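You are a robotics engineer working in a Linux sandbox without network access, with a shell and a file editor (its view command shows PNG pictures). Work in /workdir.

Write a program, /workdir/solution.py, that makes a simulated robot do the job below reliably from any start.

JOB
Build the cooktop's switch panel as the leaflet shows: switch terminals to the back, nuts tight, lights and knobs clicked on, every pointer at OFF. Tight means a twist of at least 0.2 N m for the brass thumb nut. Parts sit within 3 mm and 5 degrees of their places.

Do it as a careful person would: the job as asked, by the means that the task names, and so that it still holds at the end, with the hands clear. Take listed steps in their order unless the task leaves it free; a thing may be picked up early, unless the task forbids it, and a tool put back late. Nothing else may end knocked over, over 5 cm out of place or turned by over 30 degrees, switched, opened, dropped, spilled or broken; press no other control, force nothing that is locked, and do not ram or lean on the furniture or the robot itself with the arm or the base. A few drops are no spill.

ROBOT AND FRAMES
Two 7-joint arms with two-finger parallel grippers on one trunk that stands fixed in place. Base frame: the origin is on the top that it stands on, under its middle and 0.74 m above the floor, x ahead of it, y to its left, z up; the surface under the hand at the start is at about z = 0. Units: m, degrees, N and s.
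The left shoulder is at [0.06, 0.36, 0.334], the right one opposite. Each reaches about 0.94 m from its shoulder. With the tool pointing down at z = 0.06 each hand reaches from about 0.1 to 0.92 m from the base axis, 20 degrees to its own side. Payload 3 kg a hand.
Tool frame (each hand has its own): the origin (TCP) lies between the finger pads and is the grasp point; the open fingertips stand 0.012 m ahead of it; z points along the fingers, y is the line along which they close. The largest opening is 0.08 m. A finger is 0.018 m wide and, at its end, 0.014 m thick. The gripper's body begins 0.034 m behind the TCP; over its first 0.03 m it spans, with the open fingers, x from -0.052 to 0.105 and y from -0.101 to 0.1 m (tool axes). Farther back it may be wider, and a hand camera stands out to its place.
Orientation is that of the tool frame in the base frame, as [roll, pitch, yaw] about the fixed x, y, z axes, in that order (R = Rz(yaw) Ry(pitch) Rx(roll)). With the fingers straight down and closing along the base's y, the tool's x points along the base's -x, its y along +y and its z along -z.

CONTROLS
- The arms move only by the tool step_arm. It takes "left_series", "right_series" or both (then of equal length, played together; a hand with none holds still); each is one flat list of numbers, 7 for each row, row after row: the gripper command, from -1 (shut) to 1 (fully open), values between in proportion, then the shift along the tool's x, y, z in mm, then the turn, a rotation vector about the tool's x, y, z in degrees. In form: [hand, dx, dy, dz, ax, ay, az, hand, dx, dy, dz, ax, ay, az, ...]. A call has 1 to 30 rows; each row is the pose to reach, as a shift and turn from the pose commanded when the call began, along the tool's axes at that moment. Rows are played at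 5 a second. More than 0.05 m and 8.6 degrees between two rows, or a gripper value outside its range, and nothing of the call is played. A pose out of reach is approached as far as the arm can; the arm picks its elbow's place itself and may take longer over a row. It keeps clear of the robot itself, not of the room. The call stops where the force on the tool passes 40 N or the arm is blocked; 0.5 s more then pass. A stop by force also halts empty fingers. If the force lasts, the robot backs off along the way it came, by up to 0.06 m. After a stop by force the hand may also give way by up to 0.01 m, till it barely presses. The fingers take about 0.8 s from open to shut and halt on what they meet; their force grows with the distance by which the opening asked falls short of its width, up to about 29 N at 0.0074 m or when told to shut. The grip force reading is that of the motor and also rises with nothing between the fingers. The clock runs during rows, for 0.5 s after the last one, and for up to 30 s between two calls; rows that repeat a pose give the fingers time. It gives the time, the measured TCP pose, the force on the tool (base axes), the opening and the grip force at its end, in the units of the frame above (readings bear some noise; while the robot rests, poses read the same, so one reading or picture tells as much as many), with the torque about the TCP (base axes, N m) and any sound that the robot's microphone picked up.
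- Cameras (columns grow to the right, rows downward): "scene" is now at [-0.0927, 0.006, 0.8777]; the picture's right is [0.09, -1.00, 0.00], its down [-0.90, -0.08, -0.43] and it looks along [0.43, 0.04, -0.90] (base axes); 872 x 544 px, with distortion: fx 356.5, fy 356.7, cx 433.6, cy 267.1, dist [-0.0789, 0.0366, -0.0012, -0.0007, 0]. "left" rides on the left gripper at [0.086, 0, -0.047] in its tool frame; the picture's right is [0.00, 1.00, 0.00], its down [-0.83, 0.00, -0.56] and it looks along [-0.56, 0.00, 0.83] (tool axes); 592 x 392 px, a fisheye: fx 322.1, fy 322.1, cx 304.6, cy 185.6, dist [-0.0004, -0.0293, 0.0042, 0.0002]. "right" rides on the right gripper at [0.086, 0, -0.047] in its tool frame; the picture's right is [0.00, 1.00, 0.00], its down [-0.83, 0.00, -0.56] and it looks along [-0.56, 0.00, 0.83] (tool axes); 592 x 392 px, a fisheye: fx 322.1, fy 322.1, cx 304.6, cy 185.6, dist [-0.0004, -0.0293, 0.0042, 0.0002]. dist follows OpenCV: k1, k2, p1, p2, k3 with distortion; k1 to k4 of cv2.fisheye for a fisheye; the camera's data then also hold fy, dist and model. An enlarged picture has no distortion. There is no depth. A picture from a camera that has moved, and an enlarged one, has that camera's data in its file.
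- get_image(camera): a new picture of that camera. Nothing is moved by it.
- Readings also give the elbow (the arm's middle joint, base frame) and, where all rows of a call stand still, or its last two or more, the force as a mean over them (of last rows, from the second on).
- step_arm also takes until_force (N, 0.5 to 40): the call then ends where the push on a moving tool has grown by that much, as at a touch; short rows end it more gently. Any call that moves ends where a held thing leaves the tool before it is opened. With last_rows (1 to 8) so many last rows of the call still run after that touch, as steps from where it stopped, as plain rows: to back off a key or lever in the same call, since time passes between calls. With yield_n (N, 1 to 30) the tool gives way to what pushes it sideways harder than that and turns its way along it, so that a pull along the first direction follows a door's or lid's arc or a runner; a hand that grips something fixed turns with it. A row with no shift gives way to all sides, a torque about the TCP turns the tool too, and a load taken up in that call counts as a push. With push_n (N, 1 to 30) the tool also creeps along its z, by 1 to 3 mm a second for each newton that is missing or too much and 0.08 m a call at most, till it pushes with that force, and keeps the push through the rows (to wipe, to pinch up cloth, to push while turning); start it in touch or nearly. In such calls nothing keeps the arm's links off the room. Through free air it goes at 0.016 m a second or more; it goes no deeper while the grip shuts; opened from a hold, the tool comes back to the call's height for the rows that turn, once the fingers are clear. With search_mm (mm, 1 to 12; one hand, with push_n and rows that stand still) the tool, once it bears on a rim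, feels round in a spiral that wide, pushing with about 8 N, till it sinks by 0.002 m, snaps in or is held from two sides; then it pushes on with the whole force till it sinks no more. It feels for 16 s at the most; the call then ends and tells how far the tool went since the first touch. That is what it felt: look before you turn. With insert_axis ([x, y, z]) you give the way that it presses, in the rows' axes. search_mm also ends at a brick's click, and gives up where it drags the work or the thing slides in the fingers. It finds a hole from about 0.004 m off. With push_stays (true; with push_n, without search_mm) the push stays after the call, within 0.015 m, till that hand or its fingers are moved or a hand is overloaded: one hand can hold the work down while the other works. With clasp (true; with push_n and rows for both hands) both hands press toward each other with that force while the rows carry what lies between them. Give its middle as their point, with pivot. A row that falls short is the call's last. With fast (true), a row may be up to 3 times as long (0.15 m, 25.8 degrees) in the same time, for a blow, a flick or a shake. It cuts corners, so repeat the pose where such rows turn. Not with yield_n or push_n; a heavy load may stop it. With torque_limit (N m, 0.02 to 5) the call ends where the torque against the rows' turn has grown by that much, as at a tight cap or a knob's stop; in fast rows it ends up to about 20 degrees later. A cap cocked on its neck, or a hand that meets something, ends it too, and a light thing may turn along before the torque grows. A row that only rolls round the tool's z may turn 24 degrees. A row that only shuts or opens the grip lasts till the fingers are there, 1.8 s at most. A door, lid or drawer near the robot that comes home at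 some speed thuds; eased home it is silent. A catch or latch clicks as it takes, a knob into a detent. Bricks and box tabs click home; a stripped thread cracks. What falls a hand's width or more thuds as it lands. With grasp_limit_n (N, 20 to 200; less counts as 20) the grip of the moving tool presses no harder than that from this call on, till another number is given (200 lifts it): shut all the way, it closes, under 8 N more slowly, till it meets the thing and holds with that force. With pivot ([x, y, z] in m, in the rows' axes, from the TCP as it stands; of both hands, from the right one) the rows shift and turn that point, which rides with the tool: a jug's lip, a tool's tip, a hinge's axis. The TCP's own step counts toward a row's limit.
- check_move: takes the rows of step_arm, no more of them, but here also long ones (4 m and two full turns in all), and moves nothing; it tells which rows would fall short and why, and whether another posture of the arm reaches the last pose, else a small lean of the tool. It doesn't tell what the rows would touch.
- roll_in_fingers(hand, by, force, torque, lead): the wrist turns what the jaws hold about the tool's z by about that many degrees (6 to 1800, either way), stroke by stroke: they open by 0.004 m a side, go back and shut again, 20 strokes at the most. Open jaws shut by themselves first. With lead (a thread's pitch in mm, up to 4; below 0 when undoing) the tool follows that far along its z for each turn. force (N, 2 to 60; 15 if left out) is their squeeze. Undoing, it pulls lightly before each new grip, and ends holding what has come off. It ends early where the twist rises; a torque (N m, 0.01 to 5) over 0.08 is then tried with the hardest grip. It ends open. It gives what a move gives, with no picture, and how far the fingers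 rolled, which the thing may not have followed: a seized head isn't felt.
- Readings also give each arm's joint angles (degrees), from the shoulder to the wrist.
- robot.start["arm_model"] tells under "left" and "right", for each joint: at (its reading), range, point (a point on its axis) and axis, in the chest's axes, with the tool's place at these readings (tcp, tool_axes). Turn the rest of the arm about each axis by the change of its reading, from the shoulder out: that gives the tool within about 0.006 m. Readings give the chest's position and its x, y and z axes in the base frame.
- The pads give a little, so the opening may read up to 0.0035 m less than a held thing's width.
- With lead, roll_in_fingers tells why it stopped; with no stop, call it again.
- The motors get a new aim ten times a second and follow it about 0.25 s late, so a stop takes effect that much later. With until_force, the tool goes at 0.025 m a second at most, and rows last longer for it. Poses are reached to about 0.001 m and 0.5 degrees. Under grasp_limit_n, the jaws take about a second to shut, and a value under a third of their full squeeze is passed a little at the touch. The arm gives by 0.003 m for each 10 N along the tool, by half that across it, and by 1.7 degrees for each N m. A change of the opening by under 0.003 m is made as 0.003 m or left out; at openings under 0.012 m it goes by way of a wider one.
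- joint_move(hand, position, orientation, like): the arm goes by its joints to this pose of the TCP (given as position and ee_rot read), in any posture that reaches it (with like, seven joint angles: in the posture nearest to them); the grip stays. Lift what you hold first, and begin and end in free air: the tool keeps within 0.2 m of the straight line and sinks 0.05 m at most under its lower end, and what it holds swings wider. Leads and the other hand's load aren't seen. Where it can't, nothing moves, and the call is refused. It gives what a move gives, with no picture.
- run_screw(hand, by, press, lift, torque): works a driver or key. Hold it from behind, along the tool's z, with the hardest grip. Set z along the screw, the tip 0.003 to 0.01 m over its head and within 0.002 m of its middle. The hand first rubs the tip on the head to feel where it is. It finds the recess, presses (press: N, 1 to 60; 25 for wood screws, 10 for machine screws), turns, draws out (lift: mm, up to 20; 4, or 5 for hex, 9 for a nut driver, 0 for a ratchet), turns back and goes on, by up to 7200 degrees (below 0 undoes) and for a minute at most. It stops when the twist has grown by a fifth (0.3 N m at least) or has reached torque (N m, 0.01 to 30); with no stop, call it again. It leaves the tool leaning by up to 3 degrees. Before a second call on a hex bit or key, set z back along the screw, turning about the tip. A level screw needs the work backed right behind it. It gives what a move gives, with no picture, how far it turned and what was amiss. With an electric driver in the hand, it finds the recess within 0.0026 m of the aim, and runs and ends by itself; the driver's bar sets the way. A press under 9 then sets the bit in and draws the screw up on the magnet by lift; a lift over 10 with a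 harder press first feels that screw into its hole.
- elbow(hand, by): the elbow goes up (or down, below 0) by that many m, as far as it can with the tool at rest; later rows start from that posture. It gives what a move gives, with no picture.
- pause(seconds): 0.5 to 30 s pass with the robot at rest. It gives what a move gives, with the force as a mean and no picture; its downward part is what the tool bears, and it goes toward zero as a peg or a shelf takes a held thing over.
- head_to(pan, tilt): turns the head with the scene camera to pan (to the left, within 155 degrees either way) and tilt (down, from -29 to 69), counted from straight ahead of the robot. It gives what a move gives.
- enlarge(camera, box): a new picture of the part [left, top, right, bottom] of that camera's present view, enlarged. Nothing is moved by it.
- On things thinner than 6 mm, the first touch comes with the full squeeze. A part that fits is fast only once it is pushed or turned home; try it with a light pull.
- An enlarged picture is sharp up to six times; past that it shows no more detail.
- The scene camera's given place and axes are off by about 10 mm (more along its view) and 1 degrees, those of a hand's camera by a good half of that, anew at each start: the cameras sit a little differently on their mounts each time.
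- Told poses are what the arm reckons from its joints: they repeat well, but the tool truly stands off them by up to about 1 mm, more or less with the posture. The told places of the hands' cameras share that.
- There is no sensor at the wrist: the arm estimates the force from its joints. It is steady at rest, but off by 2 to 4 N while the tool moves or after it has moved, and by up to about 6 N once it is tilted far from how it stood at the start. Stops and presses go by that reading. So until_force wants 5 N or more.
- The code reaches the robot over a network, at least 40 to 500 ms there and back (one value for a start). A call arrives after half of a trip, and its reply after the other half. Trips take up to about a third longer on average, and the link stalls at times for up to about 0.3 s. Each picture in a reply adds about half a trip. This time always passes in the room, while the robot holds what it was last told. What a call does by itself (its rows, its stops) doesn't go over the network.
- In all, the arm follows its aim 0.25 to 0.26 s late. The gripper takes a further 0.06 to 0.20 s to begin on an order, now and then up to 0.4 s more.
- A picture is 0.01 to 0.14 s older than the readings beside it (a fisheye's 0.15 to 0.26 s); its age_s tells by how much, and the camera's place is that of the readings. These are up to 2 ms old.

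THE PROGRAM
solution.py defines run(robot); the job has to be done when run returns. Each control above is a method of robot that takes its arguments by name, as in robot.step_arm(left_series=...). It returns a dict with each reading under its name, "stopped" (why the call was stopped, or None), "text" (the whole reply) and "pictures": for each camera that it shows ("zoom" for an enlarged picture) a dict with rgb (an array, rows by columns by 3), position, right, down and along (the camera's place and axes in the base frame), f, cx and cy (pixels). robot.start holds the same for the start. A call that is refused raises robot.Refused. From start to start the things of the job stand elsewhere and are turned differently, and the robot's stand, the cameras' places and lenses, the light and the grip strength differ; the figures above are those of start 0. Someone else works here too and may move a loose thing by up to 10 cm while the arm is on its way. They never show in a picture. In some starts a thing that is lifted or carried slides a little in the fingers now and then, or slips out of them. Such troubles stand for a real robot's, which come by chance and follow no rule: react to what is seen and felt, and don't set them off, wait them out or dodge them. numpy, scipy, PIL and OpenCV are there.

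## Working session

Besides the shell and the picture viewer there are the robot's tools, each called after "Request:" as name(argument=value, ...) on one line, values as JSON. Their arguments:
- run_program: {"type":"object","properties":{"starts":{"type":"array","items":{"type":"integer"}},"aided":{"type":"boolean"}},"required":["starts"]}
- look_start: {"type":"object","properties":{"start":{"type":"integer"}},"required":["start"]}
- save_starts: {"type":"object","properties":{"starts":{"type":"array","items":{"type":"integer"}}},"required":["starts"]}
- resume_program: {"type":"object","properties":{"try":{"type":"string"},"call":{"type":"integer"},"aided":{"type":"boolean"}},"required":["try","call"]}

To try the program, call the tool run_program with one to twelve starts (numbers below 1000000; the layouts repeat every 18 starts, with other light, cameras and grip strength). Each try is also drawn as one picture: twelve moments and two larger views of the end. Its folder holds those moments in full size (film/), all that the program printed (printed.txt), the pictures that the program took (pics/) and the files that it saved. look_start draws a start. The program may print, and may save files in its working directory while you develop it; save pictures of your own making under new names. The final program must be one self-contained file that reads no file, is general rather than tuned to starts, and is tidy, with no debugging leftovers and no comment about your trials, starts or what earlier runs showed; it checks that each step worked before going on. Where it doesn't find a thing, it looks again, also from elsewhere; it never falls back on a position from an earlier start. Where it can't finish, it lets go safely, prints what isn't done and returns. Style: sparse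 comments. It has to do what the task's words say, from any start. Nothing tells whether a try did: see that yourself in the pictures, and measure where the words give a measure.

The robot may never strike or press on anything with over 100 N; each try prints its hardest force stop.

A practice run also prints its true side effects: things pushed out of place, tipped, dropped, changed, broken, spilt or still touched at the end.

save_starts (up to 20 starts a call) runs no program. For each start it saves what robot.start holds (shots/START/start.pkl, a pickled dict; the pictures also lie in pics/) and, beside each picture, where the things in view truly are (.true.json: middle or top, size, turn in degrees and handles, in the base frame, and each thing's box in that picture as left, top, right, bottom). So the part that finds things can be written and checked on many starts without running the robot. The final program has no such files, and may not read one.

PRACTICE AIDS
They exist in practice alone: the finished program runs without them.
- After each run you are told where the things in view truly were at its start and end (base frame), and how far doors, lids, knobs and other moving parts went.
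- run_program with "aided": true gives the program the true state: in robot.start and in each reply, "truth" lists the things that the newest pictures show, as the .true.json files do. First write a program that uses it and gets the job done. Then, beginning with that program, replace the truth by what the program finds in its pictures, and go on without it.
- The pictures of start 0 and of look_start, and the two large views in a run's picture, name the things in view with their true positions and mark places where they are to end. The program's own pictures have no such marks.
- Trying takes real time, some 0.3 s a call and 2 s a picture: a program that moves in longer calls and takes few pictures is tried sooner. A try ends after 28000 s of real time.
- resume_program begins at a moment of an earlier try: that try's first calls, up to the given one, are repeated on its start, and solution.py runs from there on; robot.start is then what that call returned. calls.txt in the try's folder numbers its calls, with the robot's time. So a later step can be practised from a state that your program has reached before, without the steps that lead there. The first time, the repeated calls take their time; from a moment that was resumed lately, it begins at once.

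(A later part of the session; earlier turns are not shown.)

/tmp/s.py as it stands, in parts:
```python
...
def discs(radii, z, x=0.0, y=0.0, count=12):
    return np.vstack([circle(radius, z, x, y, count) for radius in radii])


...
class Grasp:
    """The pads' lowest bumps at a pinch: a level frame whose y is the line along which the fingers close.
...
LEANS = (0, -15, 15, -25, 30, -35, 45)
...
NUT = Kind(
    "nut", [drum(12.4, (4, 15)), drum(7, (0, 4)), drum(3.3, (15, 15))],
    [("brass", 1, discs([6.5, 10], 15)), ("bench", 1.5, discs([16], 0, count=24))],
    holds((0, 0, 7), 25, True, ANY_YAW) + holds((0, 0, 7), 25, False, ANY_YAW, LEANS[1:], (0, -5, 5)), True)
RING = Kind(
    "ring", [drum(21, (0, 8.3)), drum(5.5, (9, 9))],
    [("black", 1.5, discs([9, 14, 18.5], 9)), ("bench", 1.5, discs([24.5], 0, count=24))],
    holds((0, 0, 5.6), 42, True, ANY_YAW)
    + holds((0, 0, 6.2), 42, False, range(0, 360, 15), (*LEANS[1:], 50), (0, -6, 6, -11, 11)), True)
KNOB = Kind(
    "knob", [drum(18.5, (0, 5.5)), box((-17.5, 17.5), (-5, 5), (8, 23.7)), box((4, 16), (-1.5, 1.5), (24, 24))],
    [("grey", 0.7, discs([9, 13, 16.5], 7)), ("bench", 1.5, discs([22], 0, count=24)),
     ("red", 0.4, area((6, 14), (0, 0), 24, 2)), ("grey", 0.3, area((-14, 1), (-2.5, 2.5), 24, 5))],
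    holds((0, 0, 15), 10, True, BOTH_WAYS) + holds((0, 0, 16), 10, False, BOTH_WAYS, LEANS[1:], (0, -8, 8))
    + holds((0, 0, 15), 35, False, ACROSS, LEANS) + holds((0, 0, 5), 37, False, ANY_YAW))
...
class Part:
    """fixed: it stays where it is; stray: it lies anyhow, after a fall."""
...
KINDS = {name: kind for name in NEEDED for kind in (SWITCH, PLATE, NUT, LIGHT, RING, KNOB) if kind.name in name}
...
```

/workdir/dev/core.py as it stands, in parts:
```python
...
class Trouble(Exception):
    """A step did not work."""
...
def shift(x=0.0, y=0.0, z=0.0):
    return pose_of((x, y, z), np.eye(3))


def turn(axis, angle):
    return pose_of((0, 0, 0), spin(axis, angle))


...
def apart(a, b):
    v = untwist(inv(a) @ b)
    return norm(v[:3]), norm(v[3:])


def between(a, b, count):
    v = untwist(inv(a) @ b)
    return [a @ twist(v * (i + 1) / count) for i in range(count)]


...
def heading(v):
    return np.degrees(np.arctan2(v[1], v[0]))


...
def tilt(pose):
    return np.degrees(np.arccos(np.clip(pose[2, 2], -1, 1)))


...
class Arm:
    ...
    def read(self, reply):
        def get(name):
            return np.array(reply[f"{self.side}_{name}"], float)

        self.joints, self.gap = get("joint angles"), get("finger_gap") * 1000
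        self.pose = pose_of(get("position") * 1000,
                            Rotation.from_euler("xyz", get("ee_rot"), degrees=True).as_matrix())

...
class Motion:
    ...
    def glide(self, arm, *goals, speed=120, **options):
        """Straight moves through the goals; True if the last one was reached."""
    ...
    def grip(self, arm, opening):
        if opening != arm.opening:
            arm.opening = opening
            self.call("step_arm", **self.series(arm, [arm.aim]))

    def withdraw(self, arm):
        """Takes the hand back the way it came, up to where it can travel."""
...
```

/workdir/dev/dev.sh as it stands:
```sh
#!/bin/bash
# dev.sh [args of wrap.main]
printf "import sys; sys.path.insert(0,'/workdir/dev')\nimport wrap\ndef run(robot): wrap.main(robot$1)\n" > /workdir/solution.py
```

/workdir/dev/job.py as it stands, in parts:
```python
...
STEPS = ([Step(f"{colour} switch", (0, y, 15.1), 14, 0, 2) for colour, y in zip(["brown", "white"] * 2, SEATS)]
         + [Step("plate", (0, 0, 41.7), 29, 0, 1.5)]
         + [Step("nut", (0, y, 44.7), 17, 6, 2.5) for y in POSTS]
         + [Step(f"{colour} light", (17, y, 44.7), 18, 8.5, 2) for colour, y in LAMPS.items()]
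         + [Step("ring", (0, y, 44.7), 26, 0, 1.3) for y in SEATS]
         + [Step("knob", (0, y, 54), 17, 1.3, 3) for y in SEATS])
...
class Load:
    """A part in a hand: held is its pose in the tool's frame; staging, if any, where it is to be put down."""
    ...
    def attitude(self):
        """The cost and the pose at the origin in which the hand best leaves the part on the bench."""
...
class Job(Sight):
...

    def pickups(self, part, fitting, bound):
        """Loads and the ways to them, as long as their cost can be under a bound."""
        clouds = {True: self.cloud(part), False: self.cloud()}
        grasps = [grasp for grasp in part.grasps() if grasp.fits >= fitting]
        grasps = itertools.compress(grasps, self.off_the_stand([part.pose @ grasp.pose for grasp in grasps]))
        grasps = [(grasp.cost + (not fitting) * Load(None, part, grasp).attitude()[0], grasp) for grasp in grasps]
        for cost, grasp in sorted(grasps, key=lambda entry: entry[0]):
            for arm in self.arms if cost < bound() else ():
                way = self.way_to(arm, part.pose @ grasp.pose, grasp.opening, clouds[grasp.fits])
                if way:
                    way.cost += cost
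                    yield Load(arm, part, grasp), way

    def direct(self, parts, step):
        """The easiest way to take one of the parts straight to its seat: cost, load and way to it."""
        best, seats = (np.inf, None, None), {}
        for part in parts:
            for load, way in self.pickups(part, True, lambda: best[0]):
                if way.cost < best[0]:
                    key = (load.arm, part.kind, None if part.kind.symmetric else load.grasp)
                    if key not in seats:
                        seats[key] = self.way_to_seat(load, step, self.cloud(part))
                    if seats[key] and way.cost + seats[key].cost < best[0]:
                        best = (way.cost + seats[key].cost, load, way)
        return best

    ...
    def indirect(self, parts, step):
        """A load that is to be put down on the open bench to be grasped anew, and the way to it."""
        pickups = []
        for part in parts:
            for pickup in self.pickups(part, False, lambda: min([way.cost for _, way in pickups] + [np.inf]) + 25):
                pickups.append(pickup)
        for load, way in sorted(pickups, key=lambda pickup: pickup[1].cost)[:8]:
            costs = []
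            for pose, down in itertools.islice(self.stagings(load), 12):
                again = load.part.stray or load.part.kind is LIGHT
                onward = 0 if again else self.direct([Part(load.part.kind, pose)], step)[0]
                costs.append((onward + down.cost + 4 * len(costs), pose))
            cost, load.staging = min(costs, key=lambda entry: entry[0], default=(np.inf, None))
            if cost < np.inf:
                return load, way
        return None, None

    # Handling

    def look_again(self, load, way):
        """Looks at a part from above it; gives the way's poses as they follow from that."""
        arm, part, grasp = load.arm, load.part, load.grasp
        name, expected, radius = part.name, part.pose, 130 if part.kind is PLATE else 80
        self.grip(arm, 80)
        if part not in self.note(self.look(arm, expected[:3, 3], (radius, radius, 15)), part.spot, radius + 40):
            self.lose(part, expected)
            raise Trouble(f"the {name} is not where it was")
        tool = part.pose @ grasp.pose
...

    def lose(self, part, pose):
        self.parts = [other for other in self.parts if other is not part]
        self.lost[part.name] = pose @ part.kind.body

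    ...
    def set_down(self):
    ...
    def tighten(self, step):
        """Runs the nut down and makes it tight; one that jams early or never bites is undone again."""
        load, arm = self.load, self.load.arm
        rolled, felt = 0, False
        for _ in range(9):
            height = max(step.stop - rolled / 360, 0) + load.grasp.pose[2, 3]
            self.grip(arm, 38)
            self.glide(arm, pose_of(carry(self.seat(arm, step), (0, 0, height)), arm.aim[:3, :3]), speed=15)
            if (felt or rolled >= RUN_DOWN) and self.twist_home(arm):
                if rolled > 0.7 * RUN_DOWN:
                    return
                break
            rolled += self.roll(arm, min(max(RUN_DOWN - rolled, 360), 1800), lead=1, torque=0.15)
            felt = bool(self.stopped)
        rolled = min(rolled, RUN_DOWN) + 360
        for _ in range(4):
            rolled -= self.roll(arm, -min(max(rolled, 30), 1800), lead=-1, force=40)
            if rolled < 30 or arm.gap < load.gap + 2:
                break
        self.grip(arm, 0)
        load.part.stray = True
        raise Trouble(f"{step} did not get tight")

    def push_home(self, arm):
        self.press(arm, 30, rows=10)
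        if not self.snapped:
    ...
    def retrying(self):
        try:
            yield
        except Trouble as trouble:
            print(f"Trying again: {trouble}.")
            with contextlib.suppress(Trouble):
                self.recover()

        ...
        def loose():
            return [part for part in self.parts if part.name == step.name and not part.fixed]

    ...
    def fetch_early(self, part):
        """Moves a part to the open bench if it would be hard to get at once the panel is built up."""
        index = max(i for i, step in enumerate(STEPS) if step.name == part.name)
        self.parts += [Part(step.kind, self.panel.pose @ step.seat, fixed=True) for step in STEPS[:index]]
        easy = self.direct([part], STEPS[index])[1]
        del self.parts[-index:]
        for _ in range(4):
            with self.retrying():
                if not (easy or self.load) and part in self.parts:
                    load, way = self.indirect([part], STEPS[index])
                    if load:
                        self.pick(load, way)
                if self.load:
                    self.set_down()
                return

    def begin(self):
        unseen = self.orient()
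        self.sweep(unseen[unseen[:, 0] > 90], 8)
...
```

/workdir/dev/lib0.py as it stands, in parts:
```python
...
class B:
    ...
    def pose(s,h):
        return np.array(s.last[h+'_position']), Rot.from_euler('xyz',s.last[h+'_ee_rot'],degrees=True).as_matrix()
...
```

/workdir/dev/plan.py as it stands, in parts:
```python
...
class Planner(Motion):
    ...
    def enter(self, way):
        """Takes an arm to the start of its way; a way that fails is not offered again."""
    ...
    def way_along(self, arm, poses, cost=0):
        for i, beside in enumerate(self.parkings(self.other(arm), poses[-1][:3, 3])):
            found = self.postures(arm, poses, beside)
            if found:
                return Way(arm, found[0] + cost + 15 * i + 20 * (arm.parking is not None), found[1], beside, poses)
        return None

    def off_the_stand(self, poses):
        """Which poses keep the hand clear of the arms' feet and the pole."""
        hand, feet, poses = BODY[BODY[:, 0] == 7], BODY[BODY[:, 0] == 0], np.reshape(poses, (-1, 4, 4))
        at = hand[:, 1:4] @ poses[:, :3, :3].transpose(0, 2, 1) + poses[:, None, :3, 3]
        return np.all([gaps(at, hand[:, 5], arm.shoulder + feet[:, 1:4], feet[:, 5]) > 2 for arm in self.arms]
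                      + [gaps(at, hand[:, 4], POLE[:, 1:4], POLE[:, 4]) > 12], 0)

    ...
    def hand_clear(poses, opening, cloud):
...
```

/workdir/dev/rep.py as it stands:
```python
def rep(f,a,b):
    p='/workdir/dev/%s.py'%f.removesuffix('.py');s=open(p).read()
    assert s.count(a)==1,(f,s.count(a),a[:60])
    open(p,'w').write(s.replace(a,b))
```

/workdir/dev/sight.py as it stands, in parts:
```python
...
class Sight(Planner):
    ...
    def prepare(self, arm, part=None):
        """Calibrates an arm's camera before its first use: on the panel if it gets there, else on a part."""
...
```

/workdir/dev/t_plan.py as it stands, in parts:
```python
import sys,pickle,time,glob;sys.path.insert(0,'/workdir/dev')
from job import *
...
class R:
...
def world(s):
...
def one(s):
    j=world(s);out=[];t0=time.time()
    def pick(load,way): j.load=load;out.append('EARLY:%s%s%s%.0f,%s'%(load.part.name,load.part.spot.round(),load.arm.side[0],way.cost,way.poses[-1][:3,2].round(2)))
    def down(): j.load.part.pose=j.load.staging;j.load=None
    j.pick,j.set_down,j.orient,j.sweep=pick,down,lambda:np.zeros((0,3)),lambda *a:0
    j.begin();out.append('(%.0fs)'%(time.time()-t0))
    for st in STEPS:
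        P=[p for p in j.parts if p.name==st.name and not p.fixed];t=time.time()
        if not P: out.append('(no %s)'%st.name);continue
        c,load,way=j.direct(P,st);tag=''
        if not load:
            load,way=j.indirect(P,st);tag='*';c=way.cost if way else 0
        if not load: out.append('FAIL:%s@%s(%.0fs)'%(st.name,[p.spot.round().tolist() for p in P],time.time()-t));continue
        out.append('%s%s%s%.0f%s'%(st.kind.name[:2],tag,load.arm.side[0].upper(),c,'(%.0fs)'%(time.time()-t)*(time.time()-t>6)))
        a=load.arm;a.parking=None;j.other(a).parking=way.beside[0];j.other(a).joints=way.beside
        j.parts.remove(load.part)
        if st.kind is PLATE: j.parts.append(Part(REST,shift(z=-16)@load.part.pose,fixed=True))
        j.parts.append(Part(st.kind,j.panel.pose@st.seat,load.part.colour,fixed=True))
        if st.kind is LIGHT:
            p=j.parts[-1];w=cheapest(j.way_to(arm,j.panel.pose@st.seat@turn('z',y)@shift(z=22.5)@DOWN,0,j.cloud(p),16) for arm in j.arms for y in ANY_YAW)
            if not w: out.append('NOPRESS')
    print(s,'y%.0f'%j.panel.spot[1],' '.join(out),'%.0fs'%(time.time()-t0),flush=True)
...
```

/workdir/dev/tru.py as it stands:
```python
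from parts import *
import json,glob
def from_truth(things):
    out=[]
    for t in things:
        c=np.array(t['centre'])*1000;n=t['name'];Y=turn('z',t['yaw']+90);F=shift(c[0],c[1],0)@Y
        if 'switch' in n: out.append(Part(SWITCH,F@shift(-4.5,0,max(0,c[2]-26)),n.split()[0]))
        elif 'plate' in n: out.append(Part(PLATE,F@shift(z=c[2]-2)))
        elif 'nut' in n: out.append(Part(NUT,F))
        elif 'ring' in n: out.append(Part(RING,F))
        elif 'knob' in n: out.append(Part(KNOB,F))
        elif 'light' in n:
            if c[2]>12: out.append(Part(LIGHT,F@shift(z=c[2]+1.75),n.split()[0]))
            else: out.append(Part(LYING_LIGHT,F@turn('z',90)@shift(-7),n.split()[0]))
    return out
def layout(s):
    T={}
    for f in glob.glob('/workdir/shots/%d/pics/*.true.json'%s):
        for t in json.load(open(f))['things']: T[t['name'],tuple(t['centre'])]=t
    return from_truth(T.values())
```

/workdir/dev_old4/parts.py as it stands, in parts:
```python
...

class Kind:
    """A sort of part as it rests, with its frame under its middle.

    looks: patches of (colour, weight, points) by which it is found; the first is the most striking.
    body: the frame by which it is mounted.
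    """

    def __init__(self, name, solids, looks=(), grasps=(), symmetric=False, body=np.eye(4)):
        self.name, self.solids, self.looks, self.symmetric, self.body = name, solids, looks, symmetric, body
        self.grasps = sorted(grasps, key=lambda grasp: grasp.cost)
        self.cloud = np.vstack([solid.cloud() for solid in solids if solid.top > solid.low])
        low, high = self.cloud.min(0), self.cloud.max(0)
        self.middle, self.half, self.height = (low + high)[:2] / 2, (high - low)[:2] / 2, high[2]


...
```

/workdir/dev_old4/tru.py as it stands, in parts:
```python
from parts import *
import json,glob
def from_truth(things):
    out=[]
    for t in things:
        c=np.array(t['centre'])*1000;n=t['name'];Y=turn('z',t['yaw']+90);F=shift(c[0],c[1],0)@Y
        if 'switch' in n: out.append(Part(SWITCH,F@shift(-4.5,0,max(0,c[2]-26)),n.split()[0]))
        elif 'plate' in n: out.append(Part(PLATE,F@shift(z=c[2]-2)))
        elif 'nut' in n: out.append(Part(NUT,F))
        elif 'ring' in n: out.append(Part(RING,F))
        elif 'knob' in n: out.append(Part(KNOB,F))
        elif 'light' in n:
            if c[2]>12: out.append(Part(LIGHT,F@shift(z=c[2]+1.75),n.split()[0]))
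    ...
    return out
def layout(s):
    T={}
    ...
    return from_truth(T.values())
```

```bash
cd /workdir/dev; cat rep.py; cat > /tmp/e.py <<'EOF'
import sys;sys.path.insert(0,'/workdir/dev')
from rep import rep
rep('parts','''        self.pinch, self.width, self.fits, self.opening = pinch, width, fits, width + room + 2 * abs(aside)
''','''        self.pinch, self.width, self.fits = pinch, width, fits
        self.opening = min(width + room + 2 * abs(aside), 80)
''')
rep('parts','''class Kind:
''','''def touches(height):
    """Places for the shut fingers, or for one finger of the open hand, on a flat top."""
    return [Grasp(shift(z=height + 5) @ turn("z", yaw), 0, True, lean, offset, 0, -2.5 * abs(aside), aside)
            for yaw, lean, offset, aside in itertools.product(FINE_YAW, LEANS + STEEP, (0, -8, 8), (0, -48, 48))]


class Kind:
''')
rep('job','''    def pickups(self, part, fitting, bound):
        """Loads and the ways to them, as long as their cost can be under a bound."""
        clouds = {True: self.cloud(part), False: self.cloud()}
        grasps = [grasp for grasp in part.grasps() if grasp.fits >= fitting]
        grasps = itertools.compress(grasps, self.off_the_stand([part.pose @ grasp.pose for grasp in grasps]))
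        grasps = [(grasp.cost + (not fitting) * Load(None, part, grasp).attitude()[0], grasp) for grasp in grasps]
''','''    def pickups(self, part, grasps, bound):
        """Loads and the ways to them, as long as their cost can be under a bound."""
        clouds = {True: self.cloud(part), False: self.cloud()}
        grasps = itertools.compress(grasps, self.off_the_stand([part.pose @ grasp.pose for grasp in grasps]))
        grasps = [(grasp.cost + (0 if grasp.fits else Load(None, part, grasp).attitude()[0]), grasp)
                  for grasp in grasps]
''')
rep('job','''self.pickups(part, True, lambda: best[0]):''','''self.pickups(part, [grasp for grasp in part.grasps() if grasp.fits], lambda: best[0]):''')
rep('job','''        pickups = []
        for part in parts:
            for pickup in self.pickups(part, False, lambda: min([way.cost for _, way in pickups] + [np.inf]) + 25):
                pickups.append(pickup)
''','''        pickups, bound = [], np.inf
        for part in parts:
            for load, way in self.pickups(part, part.grasps(), lambda: bound):
                pickups.append((load, way))
                bound = min(bound, way.cost + 25)
''')
rep('job','''    # Handling

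''','''    def draws(self, part):
        """Straight, clear moves over the bench after which a part can be grasped, the shortest first."""
        start, things = part.pose, cKDTree(self.cloud(part)[:, :2])
        feet = cKDTree([arm.shoulder[:2] for arm in self.arms])
        moves = []
        for move in discs((45, 70, 95, 120), 0, count=18):
            line = np.linspace(part.spot, part.spot + move[:2], 13)[1:]
            off_feet = feet.query(line)[0]
            if (len(moves) < 8 and off_feet[-1] > 148 and off_feet.min() > feet.query(part.spot)[0] - 1
                    and things.query(line)[0].min() > part.kind.half[0] + 5):
                part.pose = shift(*move) @ start
                moves += [shift(*move)] * any(self.pickups(part, part.grasps(), lambda: 150))
                part.pose = start
        return moves

    def way_to_draw(self, part):
        """A touch on a part's top, the way to it, and the move that draws the part out."""
        best, moves, cloud = (np.inf, None, None, None), self.draws(part), self.cloud(part)
        for load, way in self.pickups(part, touches(part.kind.height) if moves else [], lambda: best[0]):
            for i, move in enumerate(moves if way.cost < best[0] else []):
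                line = [way.poses[-1], *between(way.poses[-1], move @ way.poses[-1], 2), move @ way.poses[1]]
                whole = (self.hand_clear(line, load.grasp.opening, cloud)
                         and self.way_along(way.arm, way.poses + line[1:], load.grasp.cost + 5 * i))
                if whole and whole.cost < best[0]:
                    whole.poses = way.poses
                    best = (whole.cost, load, whole, move)
        return best[1:]

    # Handling

''')
rep('job','''    def lose(self, part, pose):
''','''    def draw_out(self, part):
        """Draws a part that no grasp gets at to where one does, with a finger on its top; False if it cannot."""
        load, way, move = self.way_to_draw(part)
        if not load:
            return False
        arm = load.arm
        self.prepare(arm, part)
        self.enter(way)
        poses = self.look_again(load, way)
        self.barred.append(way)
        self.grip(arm, load.grasp.opening)
        arm.retreat = [move @ pose for pose in poses[1::-1]]
        self.glide(arm, poses[1], shift(z=6) @ poses[2], speed=60)
        self.glide(arm, shift(z=-5) @ poses[2], speed=10, until_force=5)
        if apart(arm.pose, poses[2])[0] > 6:
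            arm.retreat = poses[1::-1]
            raise Trouble(f"the finger did not get onto the {part.name}")
        start = shift(z=-1) @ arm.pose
        self.glide(arm, start, move @ start, speed=40)
        part.pose = shift(*(arm.pose - start)[:2, 3]) @ part.pose
        self.withdraw(arm)
        return True

    def get_at(self, parts, step):
        """Makes a start on moving one of the parts to the open bench; False if there is no way."""
        load, way = self.indirect(parts, step)
        if load:
            self.pick(load, way)
            return True
        return any(self.draw_out(part) for part in parts if part.kind in (RING, NUT, KNOB) and not part.stray)

    def lose(self, part, pose):
''')
rep('job','''        if not load:
            load, way = self.indirect(strays or loose(), step)
        if not load:
            self.barred = []
            for part in strays or loose():
                self.lose(part, part.pose)
            raise Trouble(f"no way was found to take the {step.name}")
        self.pick(load, way)
''','''        if load:
            self.pick(load, way)
        elif not self.get_at(strays or loose(), step):
            self.barred = []
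            for part in strays or loose():
                self.lose(part, part.pose)
            raise Trouble(f"no way was found to take the {step.name}")
''')
rep('job','''        for _ in range(4):
            with self.retrying():
                if not (easy or self.load) and part in self.parts:
                    load, way = self.indirect([part], STEPS[index])
                    if load:
                        self.pick(load, way)
                if self.load:
                    self.set_down()
                return
''','''        for _ in range(0 if easy else 8):
            with self.retrying():
                if self.load:
                    return self.set_down()
                if part not in self.parts or not self.get_at([part], STEPS[index]):
                    return
''')
EOF
python /tmp/e.py
cat > t_draw.py <<'EOF'
from t_plan import *
def cell(a):
    s,built,name,r,th=a;j=world(s);j.parts=[j.panel]+[Part(st.kind,j.panel.pose@st.seat,fixed=True) for st in STEPS[:built]]
    p=Part(KINDS[name],shift(60,-360)@turn('z',th)@shift(r)@turn('z',-th+20));j.parts.append(p);t=time.time()
    if any(j.pickups(p,p.grasps(),lambda:1e9)): return '  grasp           '
    l,w,m=j.way_to_draw(p)
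    if not l: return '   -   (%2.0f)%d      '%(time.time()-t,len(j.draws(p)))
    return '%s%3.0f/%2.0f o%d %s(%.0f)'%(l.arm.side[0],w.cost,180-tilt(w.poses[-1]),l.grasp.opening,m[:2,3].round().astype(int).tolist(),time.time()-t)
if __name__=='__main__':
    s,b,name=int(sys.argv[1]),int(sys.argv[2]),sys.argv[3];TH=(-60,-20,0,20,45,70);pool=mp.Pool(2)
    for r in map(int,sys.argv[4:]): print(r,*pool.map(cell,[(s,b,name,r,t) for t in TH],1),sep=' | ',flush=True)
EOF
time python t_draw.py 8 11 ring 106 115 124 135; time python t_draw.py 8 5 nut 98 106 115 124;  time python t_draw.py 8 16 knob 104 115 124
```

```text
def rep(f,a,b):
    p='/workdir/dev/%s.py'%f.removesuffix('.py');s=open(p).read()
    assert s.count(a)==1,(f,s.count(a),a[:60])
    open(p,'w').write(s.replace(a,b))
106 | r182/50 o80 [8, -44](2) | r198/50 o80 [12, -69](11) |    -   (14)8       |    -   (11)8       | l175/45 o80 [42, 15](2) | l177/45 o80 [23, 39](2)
115 |   grasp            | r178/50 o80 [12, -69](15) |    -   (17)8       | l187/45 o80 [-16, 94](18) |   grasp            |   grasp           
124 |   grasp            | r154/45 o80 [8, -44](15) |    -   (23)8       | l152/30 o80 [8, 44](9) |   grasp            |   grasp           
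135 |   grasp            | r141/45 o80 [-8, -44](13) |    -   (14)7       | l140/30 o80 [-8, 44](14) |   grasp            |   grasp           
98 |    -   ( 1)8       |    -   ( 5)8       |    -   ( 6)8       |    -   ( 3)8       |    -   ( 2)8       |    -   ( 1)8      
106 | r185/50 o80 [8, -44](1) | r209/50 o80 [12, -69](3) |    -   (12)8       |    -   ( 7)8       | l175/45 o80 [42, 15](1) | l177/45 o80 [23, 39](2)
115 |   grasp            | r162/50 o80 [23, -39](7) |    -   (12)8       | l176/45 o80 [12, 69](13) |   grasp            |   grasp           
124 |   grasp            | r157/50 o80 [8, -44](7) |    -   (11)8       | l152/30 o80 [8, 44](7) |   grasp            |   grasp           
104 | r191/55 o80 [23, -39](1) |    -   ( 7)8       |    -   ( 7)8       | l222/55 o80 [-16, 94](10) | l186/55 o80 [34, 29](3) | l189/55 o80 [23, 39](2)
115 |   grasp            | r164/50 o80 [23, -39](8) |    -   (13)8       | l185/45 o80 [-16, 94](12) |   grasp            |   grasp           
124 |   grasp            | r152/50 o80 [8, -44](9) |    -   (10)8       | l147/30 o80 [8, 44](11) |   grasp            |   grasp           
real	2m21.138s
user	4m15.451s
sys	0m1.435s

real	1m28.560s
user	2m38.838s
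sys	0m0.929s

real	1m11.752s
user	2m10.170s
sys	0m0.792s
```

```bash
cd /workdir/dev; python - <<'EOF'
s=open('job.py').read()
a=s.index('    def draws(self, part):');b=s.index('    # Handling')
s=s[:a]+'''    def draws(self, part):
        """Clear courses round and away from the nearest arm's foot after which a part can be grasped."""
        start, things = part.pose, cKDTree(self.cloud(part)[:, :2])
        foot = min((arm.shoulder * [1, 1, 0] for arm in self.arms), key=lambda foot: norm(foot[:2] - part.spot))
        reach, courses = norm(part.spot - foot[:2]), []
        outward = np.r_[part.spot - foot[:2], 0] / reach
        for angle, out in itertools.product((0, -20, 20, -35, 35, -50, 50), np.add((0, 20), max(148 - reach, 15))):
            course = [shift(*foot) @ turn("z", share * angle) @ shift(*(share ** 2 * out * outward - foot))
                      for share in np.linspace(0, 1, 7)]
            if things.query([(move @ start)[:2, 3] for move in course[1:]])[0].min() > part.kind.half[0] + 5:
                part.pose = course[-1] @ start
                courses += [course] * any(self.pickups(part, part.grasps(), lambda: 150))
                part.pose = start
        return courses

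    def way_to_draw(self, part):
        """A touch on a part's top, the way to it, and the course along which it draws the part out."""
        best, courses, cloud = (np.inf, None, None, None), self.draws(part), self.cloud(part)
        for load, way in self.pickups(part, touches(part.kind.height) if courses else [], lambda: best[0]):
            for i, course in enumerate(courses if way.cost < best[0] else []):
                line = [move @ way.poses[-1] for move in course[::2]] + [course[-1] @ way.poses[1]]
                whole = (self.hand_clear(line, load.grasp.opening, cloud)
                         and self.way_along(way.arm, way.poses + line[1:], load.grasp.cost + 5 * i))
                if whole and whole.cost < best[0]:
                    whole.poses = way.poses
                    best = (whole.cost, load, whole, course)
        return best[1:]

'''+s[b:]
s=s.replace('load, way, move = self.way_to_draw(part)','load, way, course = self.way_to_draw(part)')
s=s.replace('''        arm.retreat = [move @ pose for pose in poses[1::-1]]
        self.glide(arm, poses[1], shift''','''        arm.retreat = poses[1::-1]
        self.glide(arm, poses[1], shift''')
s=s.replace('''            arm.retreat = poses[1::-1]
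            raise Trouble(f"the finger did not''','''            raise Trouble(f"the finger did not''')
s=s.replace('''        self.glide(arm, start, move @ start, speed=40)
        part.pose = shift(*(arm.pose - start)[:2, 3]) @ part.pose
''','''        self.glide(arm, *[move @ start for move in course], speed=50)
        move = arm.pose @ inv(start)
        part.pose = shift(*(move @ part.pose)[:2, 3]) @ turn("z", heading((move @ part.pose)[:, 0]))
        arm.retreat = [move @ pose for pose in arm.retreat]
''')
open('job.py','w').write(s)
EOF
sed -i 's/m\[:2,3\].round()/((m[-1]@p.pose)[:2,3]-p.spot).round()/' t_draw.py
time python t_draw.py 8 11 ring 106 115 124 135
```

```text
106 | r185/55 o80 [21, -36](10) | r203/50 o80 [-15, -85](16) |    -   (11)12       |    -   (16)11       | l177/45 o80 [30, 30](23) | l178/45 o80 [14, 39](11)
115 |   grasp            | r167/50 o80 [5, -56](15) |    -   (11)12       | l159/45 o80 [5, 56](18) |   grasp            |   grasp           
124 |   grasp            | r155/50 o80 [-3, -53](18) |    -   (13)12       | l140/30 o80 [-3, 53](19) |   grasp            |   grasp           
135 |   grasp            | r150/45 o80 [-12, -50](14) |    -   (16)11       | l131/30 o80 [-12, 50](16) |   grasp            |   grasp           
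real	2m38.617s
user	4m45.527s
sys	0m1.761s
```

```bash
cd /workdir/dev; cat > /tmp/m2.py <<'EOF'
import sys;sys.path.insert(0,'/workdir/dev')
from t_plan import *
def cell(a):
    s,built,r,th=a;j=world(s);j.parts=[j.panel]+[Part(st.kind,j.panel.pose@st.seat,fixed=True) for st in STEPS[:built]]
    p=Part(RING,shift(60,-360)@turn('z',th)@shift(r));j.parts.append(p);t=time.time()
    G=[]
    for yaw,lean,off,side in itertools.product(FINE_YAW,LEANS+(50,55,60),(0,-8,8,-12,12),(0,48,-48,57,-57)):
        g=Grasp(shift(0,0,14)@turn('z',yaw),0,True,lean,off,0,-2.5*abs(side),side);g.tag=(yaw,lean,off,side);G.append(g)
    P=list(j.pickups(p,G,lambda:1e9))
    print(a,j.panel.spot,len(P),[(l.arm.side[0],l.grasp.tag,round(w.cost)) for l,w in sorted(P,key=lambda x:x[1].cost)[:8]],flush=True)
mp.Pool(2).map(cell,[(8,0,124,0),(8,11,124,0),(8,11,124,20),(8,11,124,-10),(8,0,106,0),(8,11,106,0)],1)
EOF
time python /tmp/m2.py
```

```text
(8, 11, 124, 0) [ 304.06244164 -264.61349759] 4 [('l', (330, 15, 12, 57), 181), ('l', (30, 15, 12, -57), 211), ('r', (30, 15, 12, -57), 227), ('r', (330, 15, 12, 57), 230)]
(8, 0, 124, 0) [ 304.06244164 -264.61349759] 122 [('l', (165, -25, 0, -57), 146), ('l', (165, -25, 0, -48), 150), ('r', (330, 45, 0, 57), 155), ('r', (345, 45, 0, 57), 155), ('l', (165, -25, -8, -57), 163), ('l', (150, -25, 0, -57), 163), ('r', (345, 45, 0, 48), 163), ('r', (15, 45, 0, -48), 165)]
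(8, 11, 124, 20) [ 304.06244164 -264.61349759] 39 [('l', (330, 30, 0, 57), 152), ('l', (330, 30, 0, 48), 154), ('r', (345, 45, 0, 57), 157), ('r', (0, 50, 0, 57), 160), ('l', (345, 45, 0, 57), 163), ('r', (345, 45, 0, 48), 163), ('l', (345, 45, 0, 48), 163), ('l', (330, 30, 8, 57), 168)]
(8, 0, 106, 0) [ 304.06244164 -264.61349759] 34 [('l', (165, -25, -12, -57), 192), ('r', (0, 50, 8, -57), 204), ('r', (0, 50, 12, -48), 206), ('r', (0, 50, 12, -57), 206), ('r', (0, 50, 8, 57), 206), ('r', (0, 50, 12, 48), 207), ('r', (345, 55, 12, -48), 208), ('r', (0, 50, 12, 57), 208)]
(8, 11, 124, -10) [ 304.06244164 -264.61349759] 2 [('r', (30, 15, 12, -57), 227), ('r', (15, 30, 12, -57), 259)]
(8, 11, 106, 0) [ 304.06244164 -264.61349759] 0 []
real	0m10.425s
user	0m19.372s
sys	0m0.330s
```

```bash
cd /workdir/dev; python - <<'EOF'
from rep import rep
rep('parts','''def touches(height):
    """Places for the shut fingers, or for one finger of the open hand, on a flat top."""
    return [Grasp(shift(z=height + 5) @ turn("z", yaw), 0, True, lean, offset, 0, -2.5 * abs(aside), aside)
            for yaw, lean, offset, aside in itertools.product(FINE_YAW, LEANS + STEEP, (0, -8, 8), (0, -48, 48))]
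''','''def touches(height, play):
    """Places for the shut fingers, or for one finger of the open hand, on a flat top."""
    offsets, asides = sorted({0, -play, play}), sorted({0, -47, 47, -47 - play, 47 + play})
    return [Grasp(shift(z=height + 5) @ turn("z", yaw), 0, True, lean, offset, 0, -2 * abs(aside), aside)
            for yaw, lean, offset, aside in itertools.product(FINE_YAW, LEANS + STEEP, offsets, asides)]
''')
rep('job','''        for load, way in self.pickups(part, touches(part.kind.height) if courses else [], lambda: best[0]):
''','''        places = touches(part.kind.height, 10 * (part.kind is RING)) if courses else []
        for load, way in self.pickups(part, places, lambda: best[0]):
''')
rep('wrap','''    def note(s,view''','''    def draw_out(s,part):
        s.say('DRAW',part.name,part.spot);r=super().draw_out(part);s.say('DRAWN',r,part.spot);return r
    def note(s,view''')
EOF
time python t_draw.py 8 0 ring 106 124; time python t_plan.py 8 14 13 3; ./dev.sh ",last=0"
```

```text
106 | r166/55 o0 [21, -36](4) | r205/45 o80 [14, -59](3) | r235/45 o80 [33, 51](3) | l198/30 o80 [39, 14](3) | l174/55 o0 [30, 30](6) | r169/55 o0 [14, 39](11)
124 |   grasp            | r177/45 o80 [23, -8](6) | l162/25 o80 [24, 0](5) |   grasp            |   grasp            |   grasp           
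8 y-265 EARLY:ring[ 178. -319.]r151,[-0.45 -0.62 -0.64] (12s) swL64 swL26 swL27 swL48 plL27 nuR60 nuR82 li*R9(7s) li*R9 riR34 riL62 riR128 (no ring) knR38 knR82 kn*R8 kn*R38 44s
13 y-165 EARLY:ring[ 178. -376.]r142,[-0.66  0.38 -0.64] (15s) swL63 swL23 swL63 swL35 plL23 nuR109 (no nut) li*R10 liR85 riR26 riR36 riL66 riR182 knR26 knR28 knR73 knR92 40s
3 y-165 EARLY:ring[ 184. -421.]r85,[-0.73  0.24 -0.64] EARLY:orange light[410.  40.]l31,[ 0.  0. -1.] (23s) swR68 swR30 swR55 swR95 plR35 nuR21 nuR135 liR21 liL123 riL26 riL29 riL41 riR125 knR26 knR29 knR84 (no knob) 41s
real	0m25.327s
user	0m41.730s
sys	0m0.608s
multiprocessing.pool.RemoteTraceback: 
"""
Traceback (most recent call last):
  File "/workdir/dev/core.py", line 258, in call
    reply = getattr(self.robot, control)(**args)
            ~~~~~~~^^^^^^^^^^^^^^^^^^^^^
AttributeError: 'R' object has no attribute 'joint_move'

During handling of the above exception, another exception occurred:

Traceback (most recent call last):
  File "/workdir/dev/t_plan.py", line 26, in one
    j.begin();out.append('(%.0fs)'%(time.time()-t0))
    ~~~~~~~^^
  File "/workdir/dev/job.py", line 548, in begin
    self.fetch_early(part)
    ~~~~~~~~~~~~~~~~^^^^^^
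  File "/workdir/dev/job.py", line 540, in fetch_early
    if part not in self.parts or not self.get_at([part], STEPS[index]):
                                     ~~~~~~~~~~~^^^^^^^^^^^^^^^^^^^^^^
  File "/workdir/dev/job.py", line 258, in get_at
    return any(self.draw_out(part) for part in parts if part.kind in (RING, NUT, KNOB) and not part.stray)
  File "/workdir/dev/job.py", line 258, in <genexpr>
    return any(self.draw_out(part) for part in parts if part.kind in (RING, NUT, KNOB) and not part.stray)
               ~~~~~~~~~~~~~^^^^^^
  File "/workdir/dev/job.py", line 235, in draw_out
    self.enter(way)
    ~~~~~~~~~~^^^^^
  File "/workdir/dev/plan.py", line 75, in enter
    self.make_room(way)
    ~~~~~~~~~~~~~~^^^^^
  File "/workdir/dev/plan.py", line 66, in make_room
    self.travel(other, way.beside)
    ~~~~~~~~~~~^^^^^^^^^^^^^^^^^^^
  File "/workdir/dev/core.py", line 378, in travel
    self.swing(arm, via, pose if via is goal else None)
    ~~~~~~~~~~^^^^^^^^^^^^^^^^^^^^^^^^^^^^^^^^^^^^^^^^^
  File "/workdir/dev/core.py", line 356, in swing
    reply = self.call("joint_move", hand=arm.side, position=(pose[:3, 3] / 1000).tolist(),
  File "/workdir/dev/core.py", line 259, in call
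    except self.robot.Refused as refusal:
           ^^^^^^^^^^^^^^^^^^
AttributeError: 'R' object has no attribute 'Refused'
"""

The above exception was the direct cause of the following exception:

Traceback (most recent call last):
  File "/workdir/dev/t_plan.py", line 44, in <module>
    mp.Pool(2).map(one,[int(a) for a in sys.argv[1:]] or range(18),1)
    ~~~~~~~~~~~~~~^^^^^^^^^^^^^^^^^^^^^^^^^^^^^^^^^^^^^^^^^^^^^^^^^^^
AttributeError: 'R' object has no attribute 'Refused'

real	1m25.608s
user	2m9.360s
sys	0m0.309s
```

Request:
run_program(starts=[14,8], aided=true)

```text
start 14: the program ran to its end; ended at 189 s after 88 calls; force stops 0; side effects: none; picture: runs/042_start14/film.png
truly, at the start (base frame, m): brown burner switch middle [0.216, 0.092, 0.026], turned 29.0 degrees; white burner switch middle [0.234, 0.185, 0.026], turned -79.0 degrees; brown burner switch middle [0.387, 0.115, 0.026], turned -49.0 degrees; white burner switch middle [0.467, 0.247, 0.026], turned 83.0 degrees; dial plate middle [0.462, -0.165, 0.018], turned -90.0 degrees; dial ring middle [0.181, -0.342, 0.005], turned -91.0 degrees; dial ring middle [0.295, -0.409, 0.005], turned 87.0 degrees; dial ring middle [0.252, -0.649, 0.005], turned 25.0 degrees; dial ring middle [0.144, -0.494, 0.005], turned 23.0 degrees; brass thumb nut middle [0.18, -0.593, 0.008], turned 142.0 degrees; brass thumb nut middle [0.395, -0.586, 0.008], turned 72.0 degrees; red pilot light middle [0.396, 0.244, 0.006], turned -60.0 degrees; orange pilot light middle [0.475, 0.067, 0.006], turned -100.0 degrees; burner knob middle [0.392, -0.371, 0.012], turned -87.0 degrees; burner knob middle [0.345, -0.496, 0.012], turned -143.0 degrees; burner knob middle [0.472, -0.416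, 0.012], turned -108.0 degrees
truly, at the end (base frame, m): brown burner switch middle [0.216, 0.092, 0.026], turned 29.0 degrees; white burner switch middle [0.234, 0.185, 0.026], turned -79.0 degrees; brown burner switch middle [0.387, 0.115, 0.026], turned -49.0 degrees; white burner switch middle [0.467, 0.247, 0.026], turned 83.0 degrees; dial plate middle [0.462, -0.165, 0.018], turned -90.0 degrees; dial ring middle [0.183, -0.119, 0.005], turned -57.0 degrees; dial ring middle [0.295, -0.409, 0.005], turned 87.0 degrees; dial ring middle [0.252, -0.649, 0.005], turned 25.0 degrees; dial ring middle [0.144, -0.494, 0.005], turned 23.0 degrees; brass thumb nut middle [0.18, -0.593, 0.008], turned 142.0 degrees; brass thumb nut middle [0.395, -0.586, 0.008], turned 72.0 degrees; red pilot light middle [0.396, 0.244, 0.006], turned -60.0 degrees; orange pilot light middle [0.475, 0.067, 0.006], turned -100.0 degrees; burner knob middle [0.392, -0.371, 0.012], turned -87.0 degrees; burner knob middle [0.345, -0.496, 0.012], turned -143.0 degrees; burner knob middle [0.472, -0.416, 0.012], turned -108.0 degrees
Trying again: the way to the ring is not clear.
Trying again: the way to the ring is not clear.
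done at 189.0 []

start 8: the program ran to its end; ended at 141 s after 67 calls; force stops 0; side effects: none; picture: runs/042_start8/film.png
truly, at the start (base frame, m): brown burner switch middle [0.169, -0.105, 0.026], turned -104.0 degrees; white burner switch middle [0.25, 0.005, 0.026], turned 178.0 degrees; brown burner switch middle [0.381, 0.023, 0.026], turned -82.0 degrees; white burner switch middle [0.253, 0.101, 0.026], turned -88.0 degrees; dial plate middle [0.443, -0.272, 0.018], turned -98.0 degrees; dial ring middle [0.178, -0.319, 0.005], turned -111.0 degrees; dial ring middle [0.479, -0.557, 0.005], turned -49.0 degrees; dial ring middle [0.146, -0.68, 0.005], turned 92.0 degrees; brass thumb nut middle [0.272, -0.69, 0.008], turned -109.0 degrees; brass thumb nut middle [0.456, -0.739, 0.008], turned -107.0 degrees; red pilot light middle [0.529, 0.092, 0.006], turned -22.0 degrees; orange pilot light middle [0.507, -0.022, 0.007], turned 9.0 degrees; burner knob middle [0.409, -0.525, 0.012], turned -58.0 degrees; burner knob middle [0.565, -0.503, 0.012], turned -122.0 degrees; burner knob middle [0.659, -0.494, 0.012], turned 71.0 degrees; burner knob middle [0.396, -0.674, 0.012], turned -91.0 degrees
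truly, at the end (base frame, m): brown burner switch middle [0.169, -0.105, 0.026], turned -104.0 degrees; white burner switch middle [0.25, 0.005, 0.026], turned 178.0 degrees; brown burner switch middle [0.381, 0.023, 0.026], turned -82.0 degrees; white burner switch middle [0.253, 0.101, 0.026], turned -88.0 degrees; dial plate middle [0.443, -0.272, 0.018], turned -98.0 degrees; dial ring middle [0.15, -0.324, 0.005], turned -125.0 degrees; dial ring middle [0.479, -0.557, 0.005], turned -49.0 degrees; dial ring middle [0.125, -0.492, 0.005], turned 46.0 degrees; dial ring middle [0.146, -0.68, 0.005], turned 92.0 degrees; brass thumb nut middle [0.272, -0.69, 0.008], turned -109.0 degrees; brass thumb nut middle [0.456, -0.739, 0.008], turned -107.0 degrees; red pilot light middle [0.529, 0.092, 0.006], turned -22.0 degrees; orange pilot light middle [0.507, -0.022, 0.007], turned 9.0 degrees; burner knob middle [0.409, -0.525, 0.012], turned -58.0 degrees; burner knob middle [0.565, -0.503, 0.012], turned -122.0 degrees; burner knob middle [0.659, -0.494, 0.012], turned 71.0 degrees
Trying again: the fingers did not get hold of the ring.
Trying again: the ring is not where it was.
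done at 140.5 []
```

```bash
cd /workdir; for s in 14 8; do echo == $s; grep -n -E "DRAW|PICK" runs/042_start$s/log.txt | head -1; done; awk '/DRAW|PICK/{f=1} f' runs/042_start14/log.txt | cut -c1-230 | head -70; echo; awk '/DRAW|PICK/{f=1} f' runs/042_start8/log.txt | cut -c1-230 | head -50
```

```text
== 14
64:[54 105s] ## DRAW ring [ 180.38 -344.46]
== 8
64:[54 105s] ## PICK ring  right [ 177.34 -319.43] cost 188 ('staging', array([ 343.81, -765.36]), 'tilt 0')
[54 105s] ## DRAW ring [ 180.38 -344.46]
[55 115s] joint_move r  [ 184.1 -391.3  107.7] gap 80.1 F [ 1.3  0.  -1.4] Tz 0.3  J[ 14.  -2. -22. 168.  -6.  68.  -1.]
[57 115s] enlarge {'camera': 'right', 'box': [255, 191, 502, 392]}
[57 115s] ## NOTE | ring [ 181. -341.    0.] 0 sc0.77 true-est [-0.3 -1.1  0.8] yaw -1.0
[57 115s] ## RECOVER the way to the ring is not clear
[57 115s] ## DRAW ring [ 181.31 -340.9 ]
[58 123s] joint_move r  [ 353.7 -610.6  213.3] gap 80.1 F [-1.5  1.3 -1.1] Tz 0.23  J[ 24.  -6. -65. 138.  -2.  70.  -1.]
[59 125s] joint_move r  [ 197.8 -908.2  352.6] gap 80.1 F [1.  1.5 1.4] Tz 0.04  J[  38.  -13. -113.  108.   -1.   72.    1.]
[60 128s] joint_move l  [673.3 444.8 421.7] gap 80.1 F [1.  0.3 0. ] Tz 0.18  J[-34.   6.  26. 100.   2.  67. -37.]
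[61 131s] joint_move l  [ 434.6 -208.4  356.9] gap 80.1 F [ 1.3  0.  -0.2] Tz 0.01  J[ 17.  24.  42.  92.   6.  62. -76.]
[62 134s] joint_move l  [ 239.3 -246.2  103.1] gap 80.1 F [ 0.9 -0.8 -0.5] Tz -0.01  J[  37.   43.   35.  100.   -1.   52. -113.]
[64 134s] enlarge {'camera': 'left', 'box': [324, 38, 592, 240]}
[64 134s] ## NOTE | ring [ 181. -342.    0.] 0 sc0.52 true-est [-0.4 -0.4  0.8] yaw -1.0
[66 139s] step_arm l  [ 180.7 -284.6   29.8] gap 80.1 F [ 0.1 -1.  -0.5] Tz 0.07  
[67 141s] step_arm l {'until_force': 5} [ 181.1 -284.6   23.9] gap 80.1 F [ 0.9 -1.4 -0.7] Tz -0.08 stopped in row 6 (left hand): TOUCH 
[68 143s] step_arm l  [ 205.9 -280.4   23.8] gap 79.8 F [-0.1 -1.   1.7] Tz 0.04  
[69 145s] step_arm l  [ 262.7 -242.5  103.7] gap 80.1 F [-0.3 -1.6 -2.3] Tz -0.09  
[69 145s] ## DRAWN True [ 206.25 -337.51]
[69 145s] ## PICK ring  left [ 206.25 -337.51] cost 72 ('staging', array([ 182.92, -117.57]), 'tilt 0')
[70 155s] joint_move l  [ 279.6 -324.   102.8] gap 80.1 F [ 0.4  0.1 -1. ] Tz 0.02  J[ 43.  50.  31.  88.   3.  44. -88.]
[72 155s] enlarge {'camera': 'left', 'box': [131, 11, 457, 257]}
[72 155s] ## NOTE | ring [ 203. -339.    0.] 0 sc0.62 true-est [ 0.3 -0.1  0.8] yaw -2.0 | ring [ 296. -409.    0.] 0 sc0.40 
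[72 155s] ## RECOVER the way to the ring is not clear
[72 155s] ## PICK ring  left [ 202.73 -338.93] cost 85 ('staging', array([ 182.92, -117.57]), 'tilt 0')
[73 167s] joint_move l  [ 280.9 -322.2  103.2] gap 80.1 F [ 0.2 -1.3 -0.7] Tz -0.07  J[ 43.  50.  31.  89.   3.  44. -88.]
[75 167s] enlarge {'camera': 'left', 'box': [133, 21, 452, 258]}
[75 167s] ## NOTE | ring [ 203. -339.    0.] 0 sc0.54 true-est [ 0.4 -0.3  0.8] yaw -2.0 | ring [ 296. -409.    0.] 0 sc0.40 
[77 171s] step_arm l  [ 280.6 -322.3  103.1] gap 58.0 F [ 0.5 -1.6 -0.7] Tz -0.09  
[78 172s] step_arm l  [ 211.6 -333.8   46.6] gap 58.0 F [ 0.5 -0.3 -0.1] Tz -0.02  
[79 174s] step_arm l {'until_force': 10} [ 211.8 -333.9   17.8] gap 58.0 F [ 1.1 -1.   2.9] Tz 0.08  
[80 176s] step_arm l  [ 211.7 -334.    17.8] gap 39.5 F [ 0.8 -1.2  3.1] Tz -0.03  
[81 177s] step_arm l  [ 211.3 -333.6   28.8] gap 39.5 F [ 1.6 -2.2 -1.5] Tz -0.19  
[82 177s] ## LINE [[211, -334, 63], [195, -275, 37], [192, -214, 32], [188, -153, 32], [186, -108, 48]]
[83 181s] step_arm l  [ 185.6 -107.3   47.3] gap 39.5 F [ 0.5 -1.1 -0.6] Tz 0.01  
[84 182s] step_arm l  [ 185.8 -107.2   30.1] gap 39.5 F [ 1.2 -0.6 -0.1] Tz 0.0  
[85 185s] step_arm l {'until_force': 5} [ 185.8 -108.    17.6] gap 39.5 F [-0.3 -0.5  0.2] Tz 0.22 stopped in row 6 (left hand): TOUCH 
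[86 186s] step_arm l  [ 185.9 -107.4   17.2] gap 50.4 F [-0.3 -0.6 -0.9] Tz 0.16  
[87 188s] step_arm l  [ 186.5 -106.7  111.6] gap 50.4 F [ 0.2  0.2 -0.8] Tz 0.04  
[88 189s] pause {'seconds': 0.5}
[88 189s] ## CHECKPOINT 0 call 88 14:49:55

[54 105s] ## PICK ring  right [ 177.34 -319.43] cost 188 ('staging', array([ 343.81, -765.36]), 'tilt 0')
[55 117s] joint_move r  [ 176.  -298.5  102.6] gap 79.9 F [ 0.6 -2.  -0.2] Tz -0.04  J[ 21.  -5.  16. 171.  -6.  64.  -4.]
[57 117s] enlarge {'camera': 'right', 'box': [113, 107, 451, 392]}
[57 117s] ## NOTE | ring [ 179. -319.    0.] 0 sc0.89 true-est [-0.7 -0.2  0.8] yaw -21.0
[59 120s] step_arm r  [ 177.7 -298.1   45.9] gap 79.9 F [-0.6 -1.9  0.3] Tz 0.02  
[60 122s] step_arm r {'until_force': 10} [ 177.4 -298.6   15.8] gap 79.9 F [-0.9 -2.2  0.2] Tz 0.11  
[61 124s] step_arm r  [ 177.5 -298.6   15.8] gap 0.0 F [-0.9 -2.2  0.1] Tz 0.11  
[62 126s] step_arm r  [ 177.4 -298.6   15.7] gap 79.9 F [-0.9 -2.2  0.2] Tz 0.11  
[62 126s] ## RECOVER the fingers did not get hold of the ring
[63 127s] step_arm r  [ 176.9 -297.7  103.3] gap 79.9 F [ 1.3 -2.1 -1.4] Tz -0.09  
[63 127s] ## PICK ring  right [ 178.74 -318.8 ] cost 198 ('staging', array([ 343.81, -765.36]), 'tilt 0')
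[64 138s] joint_move r  [ 177.7 -298.   102.8] gap 79.9 F [ 0.  -0.4 -1. ] Tz 0.14  J[ 47.  -5. -12. 170.  -9.  64.  -2.]
[66 138s] enlarge {'camera': 'right', 'box': [114, 107, 451, 392]}
[66 138s] ## NOTE | ring [ 151. -324.    0.] 0 sc0.80 
[66 138s] ## RECOVER the ring is not where it was
[67 140s] pause {'seconds': 0.5}
[67 140s] ## CHECKPOINT 0 call 67 14:48:54
```

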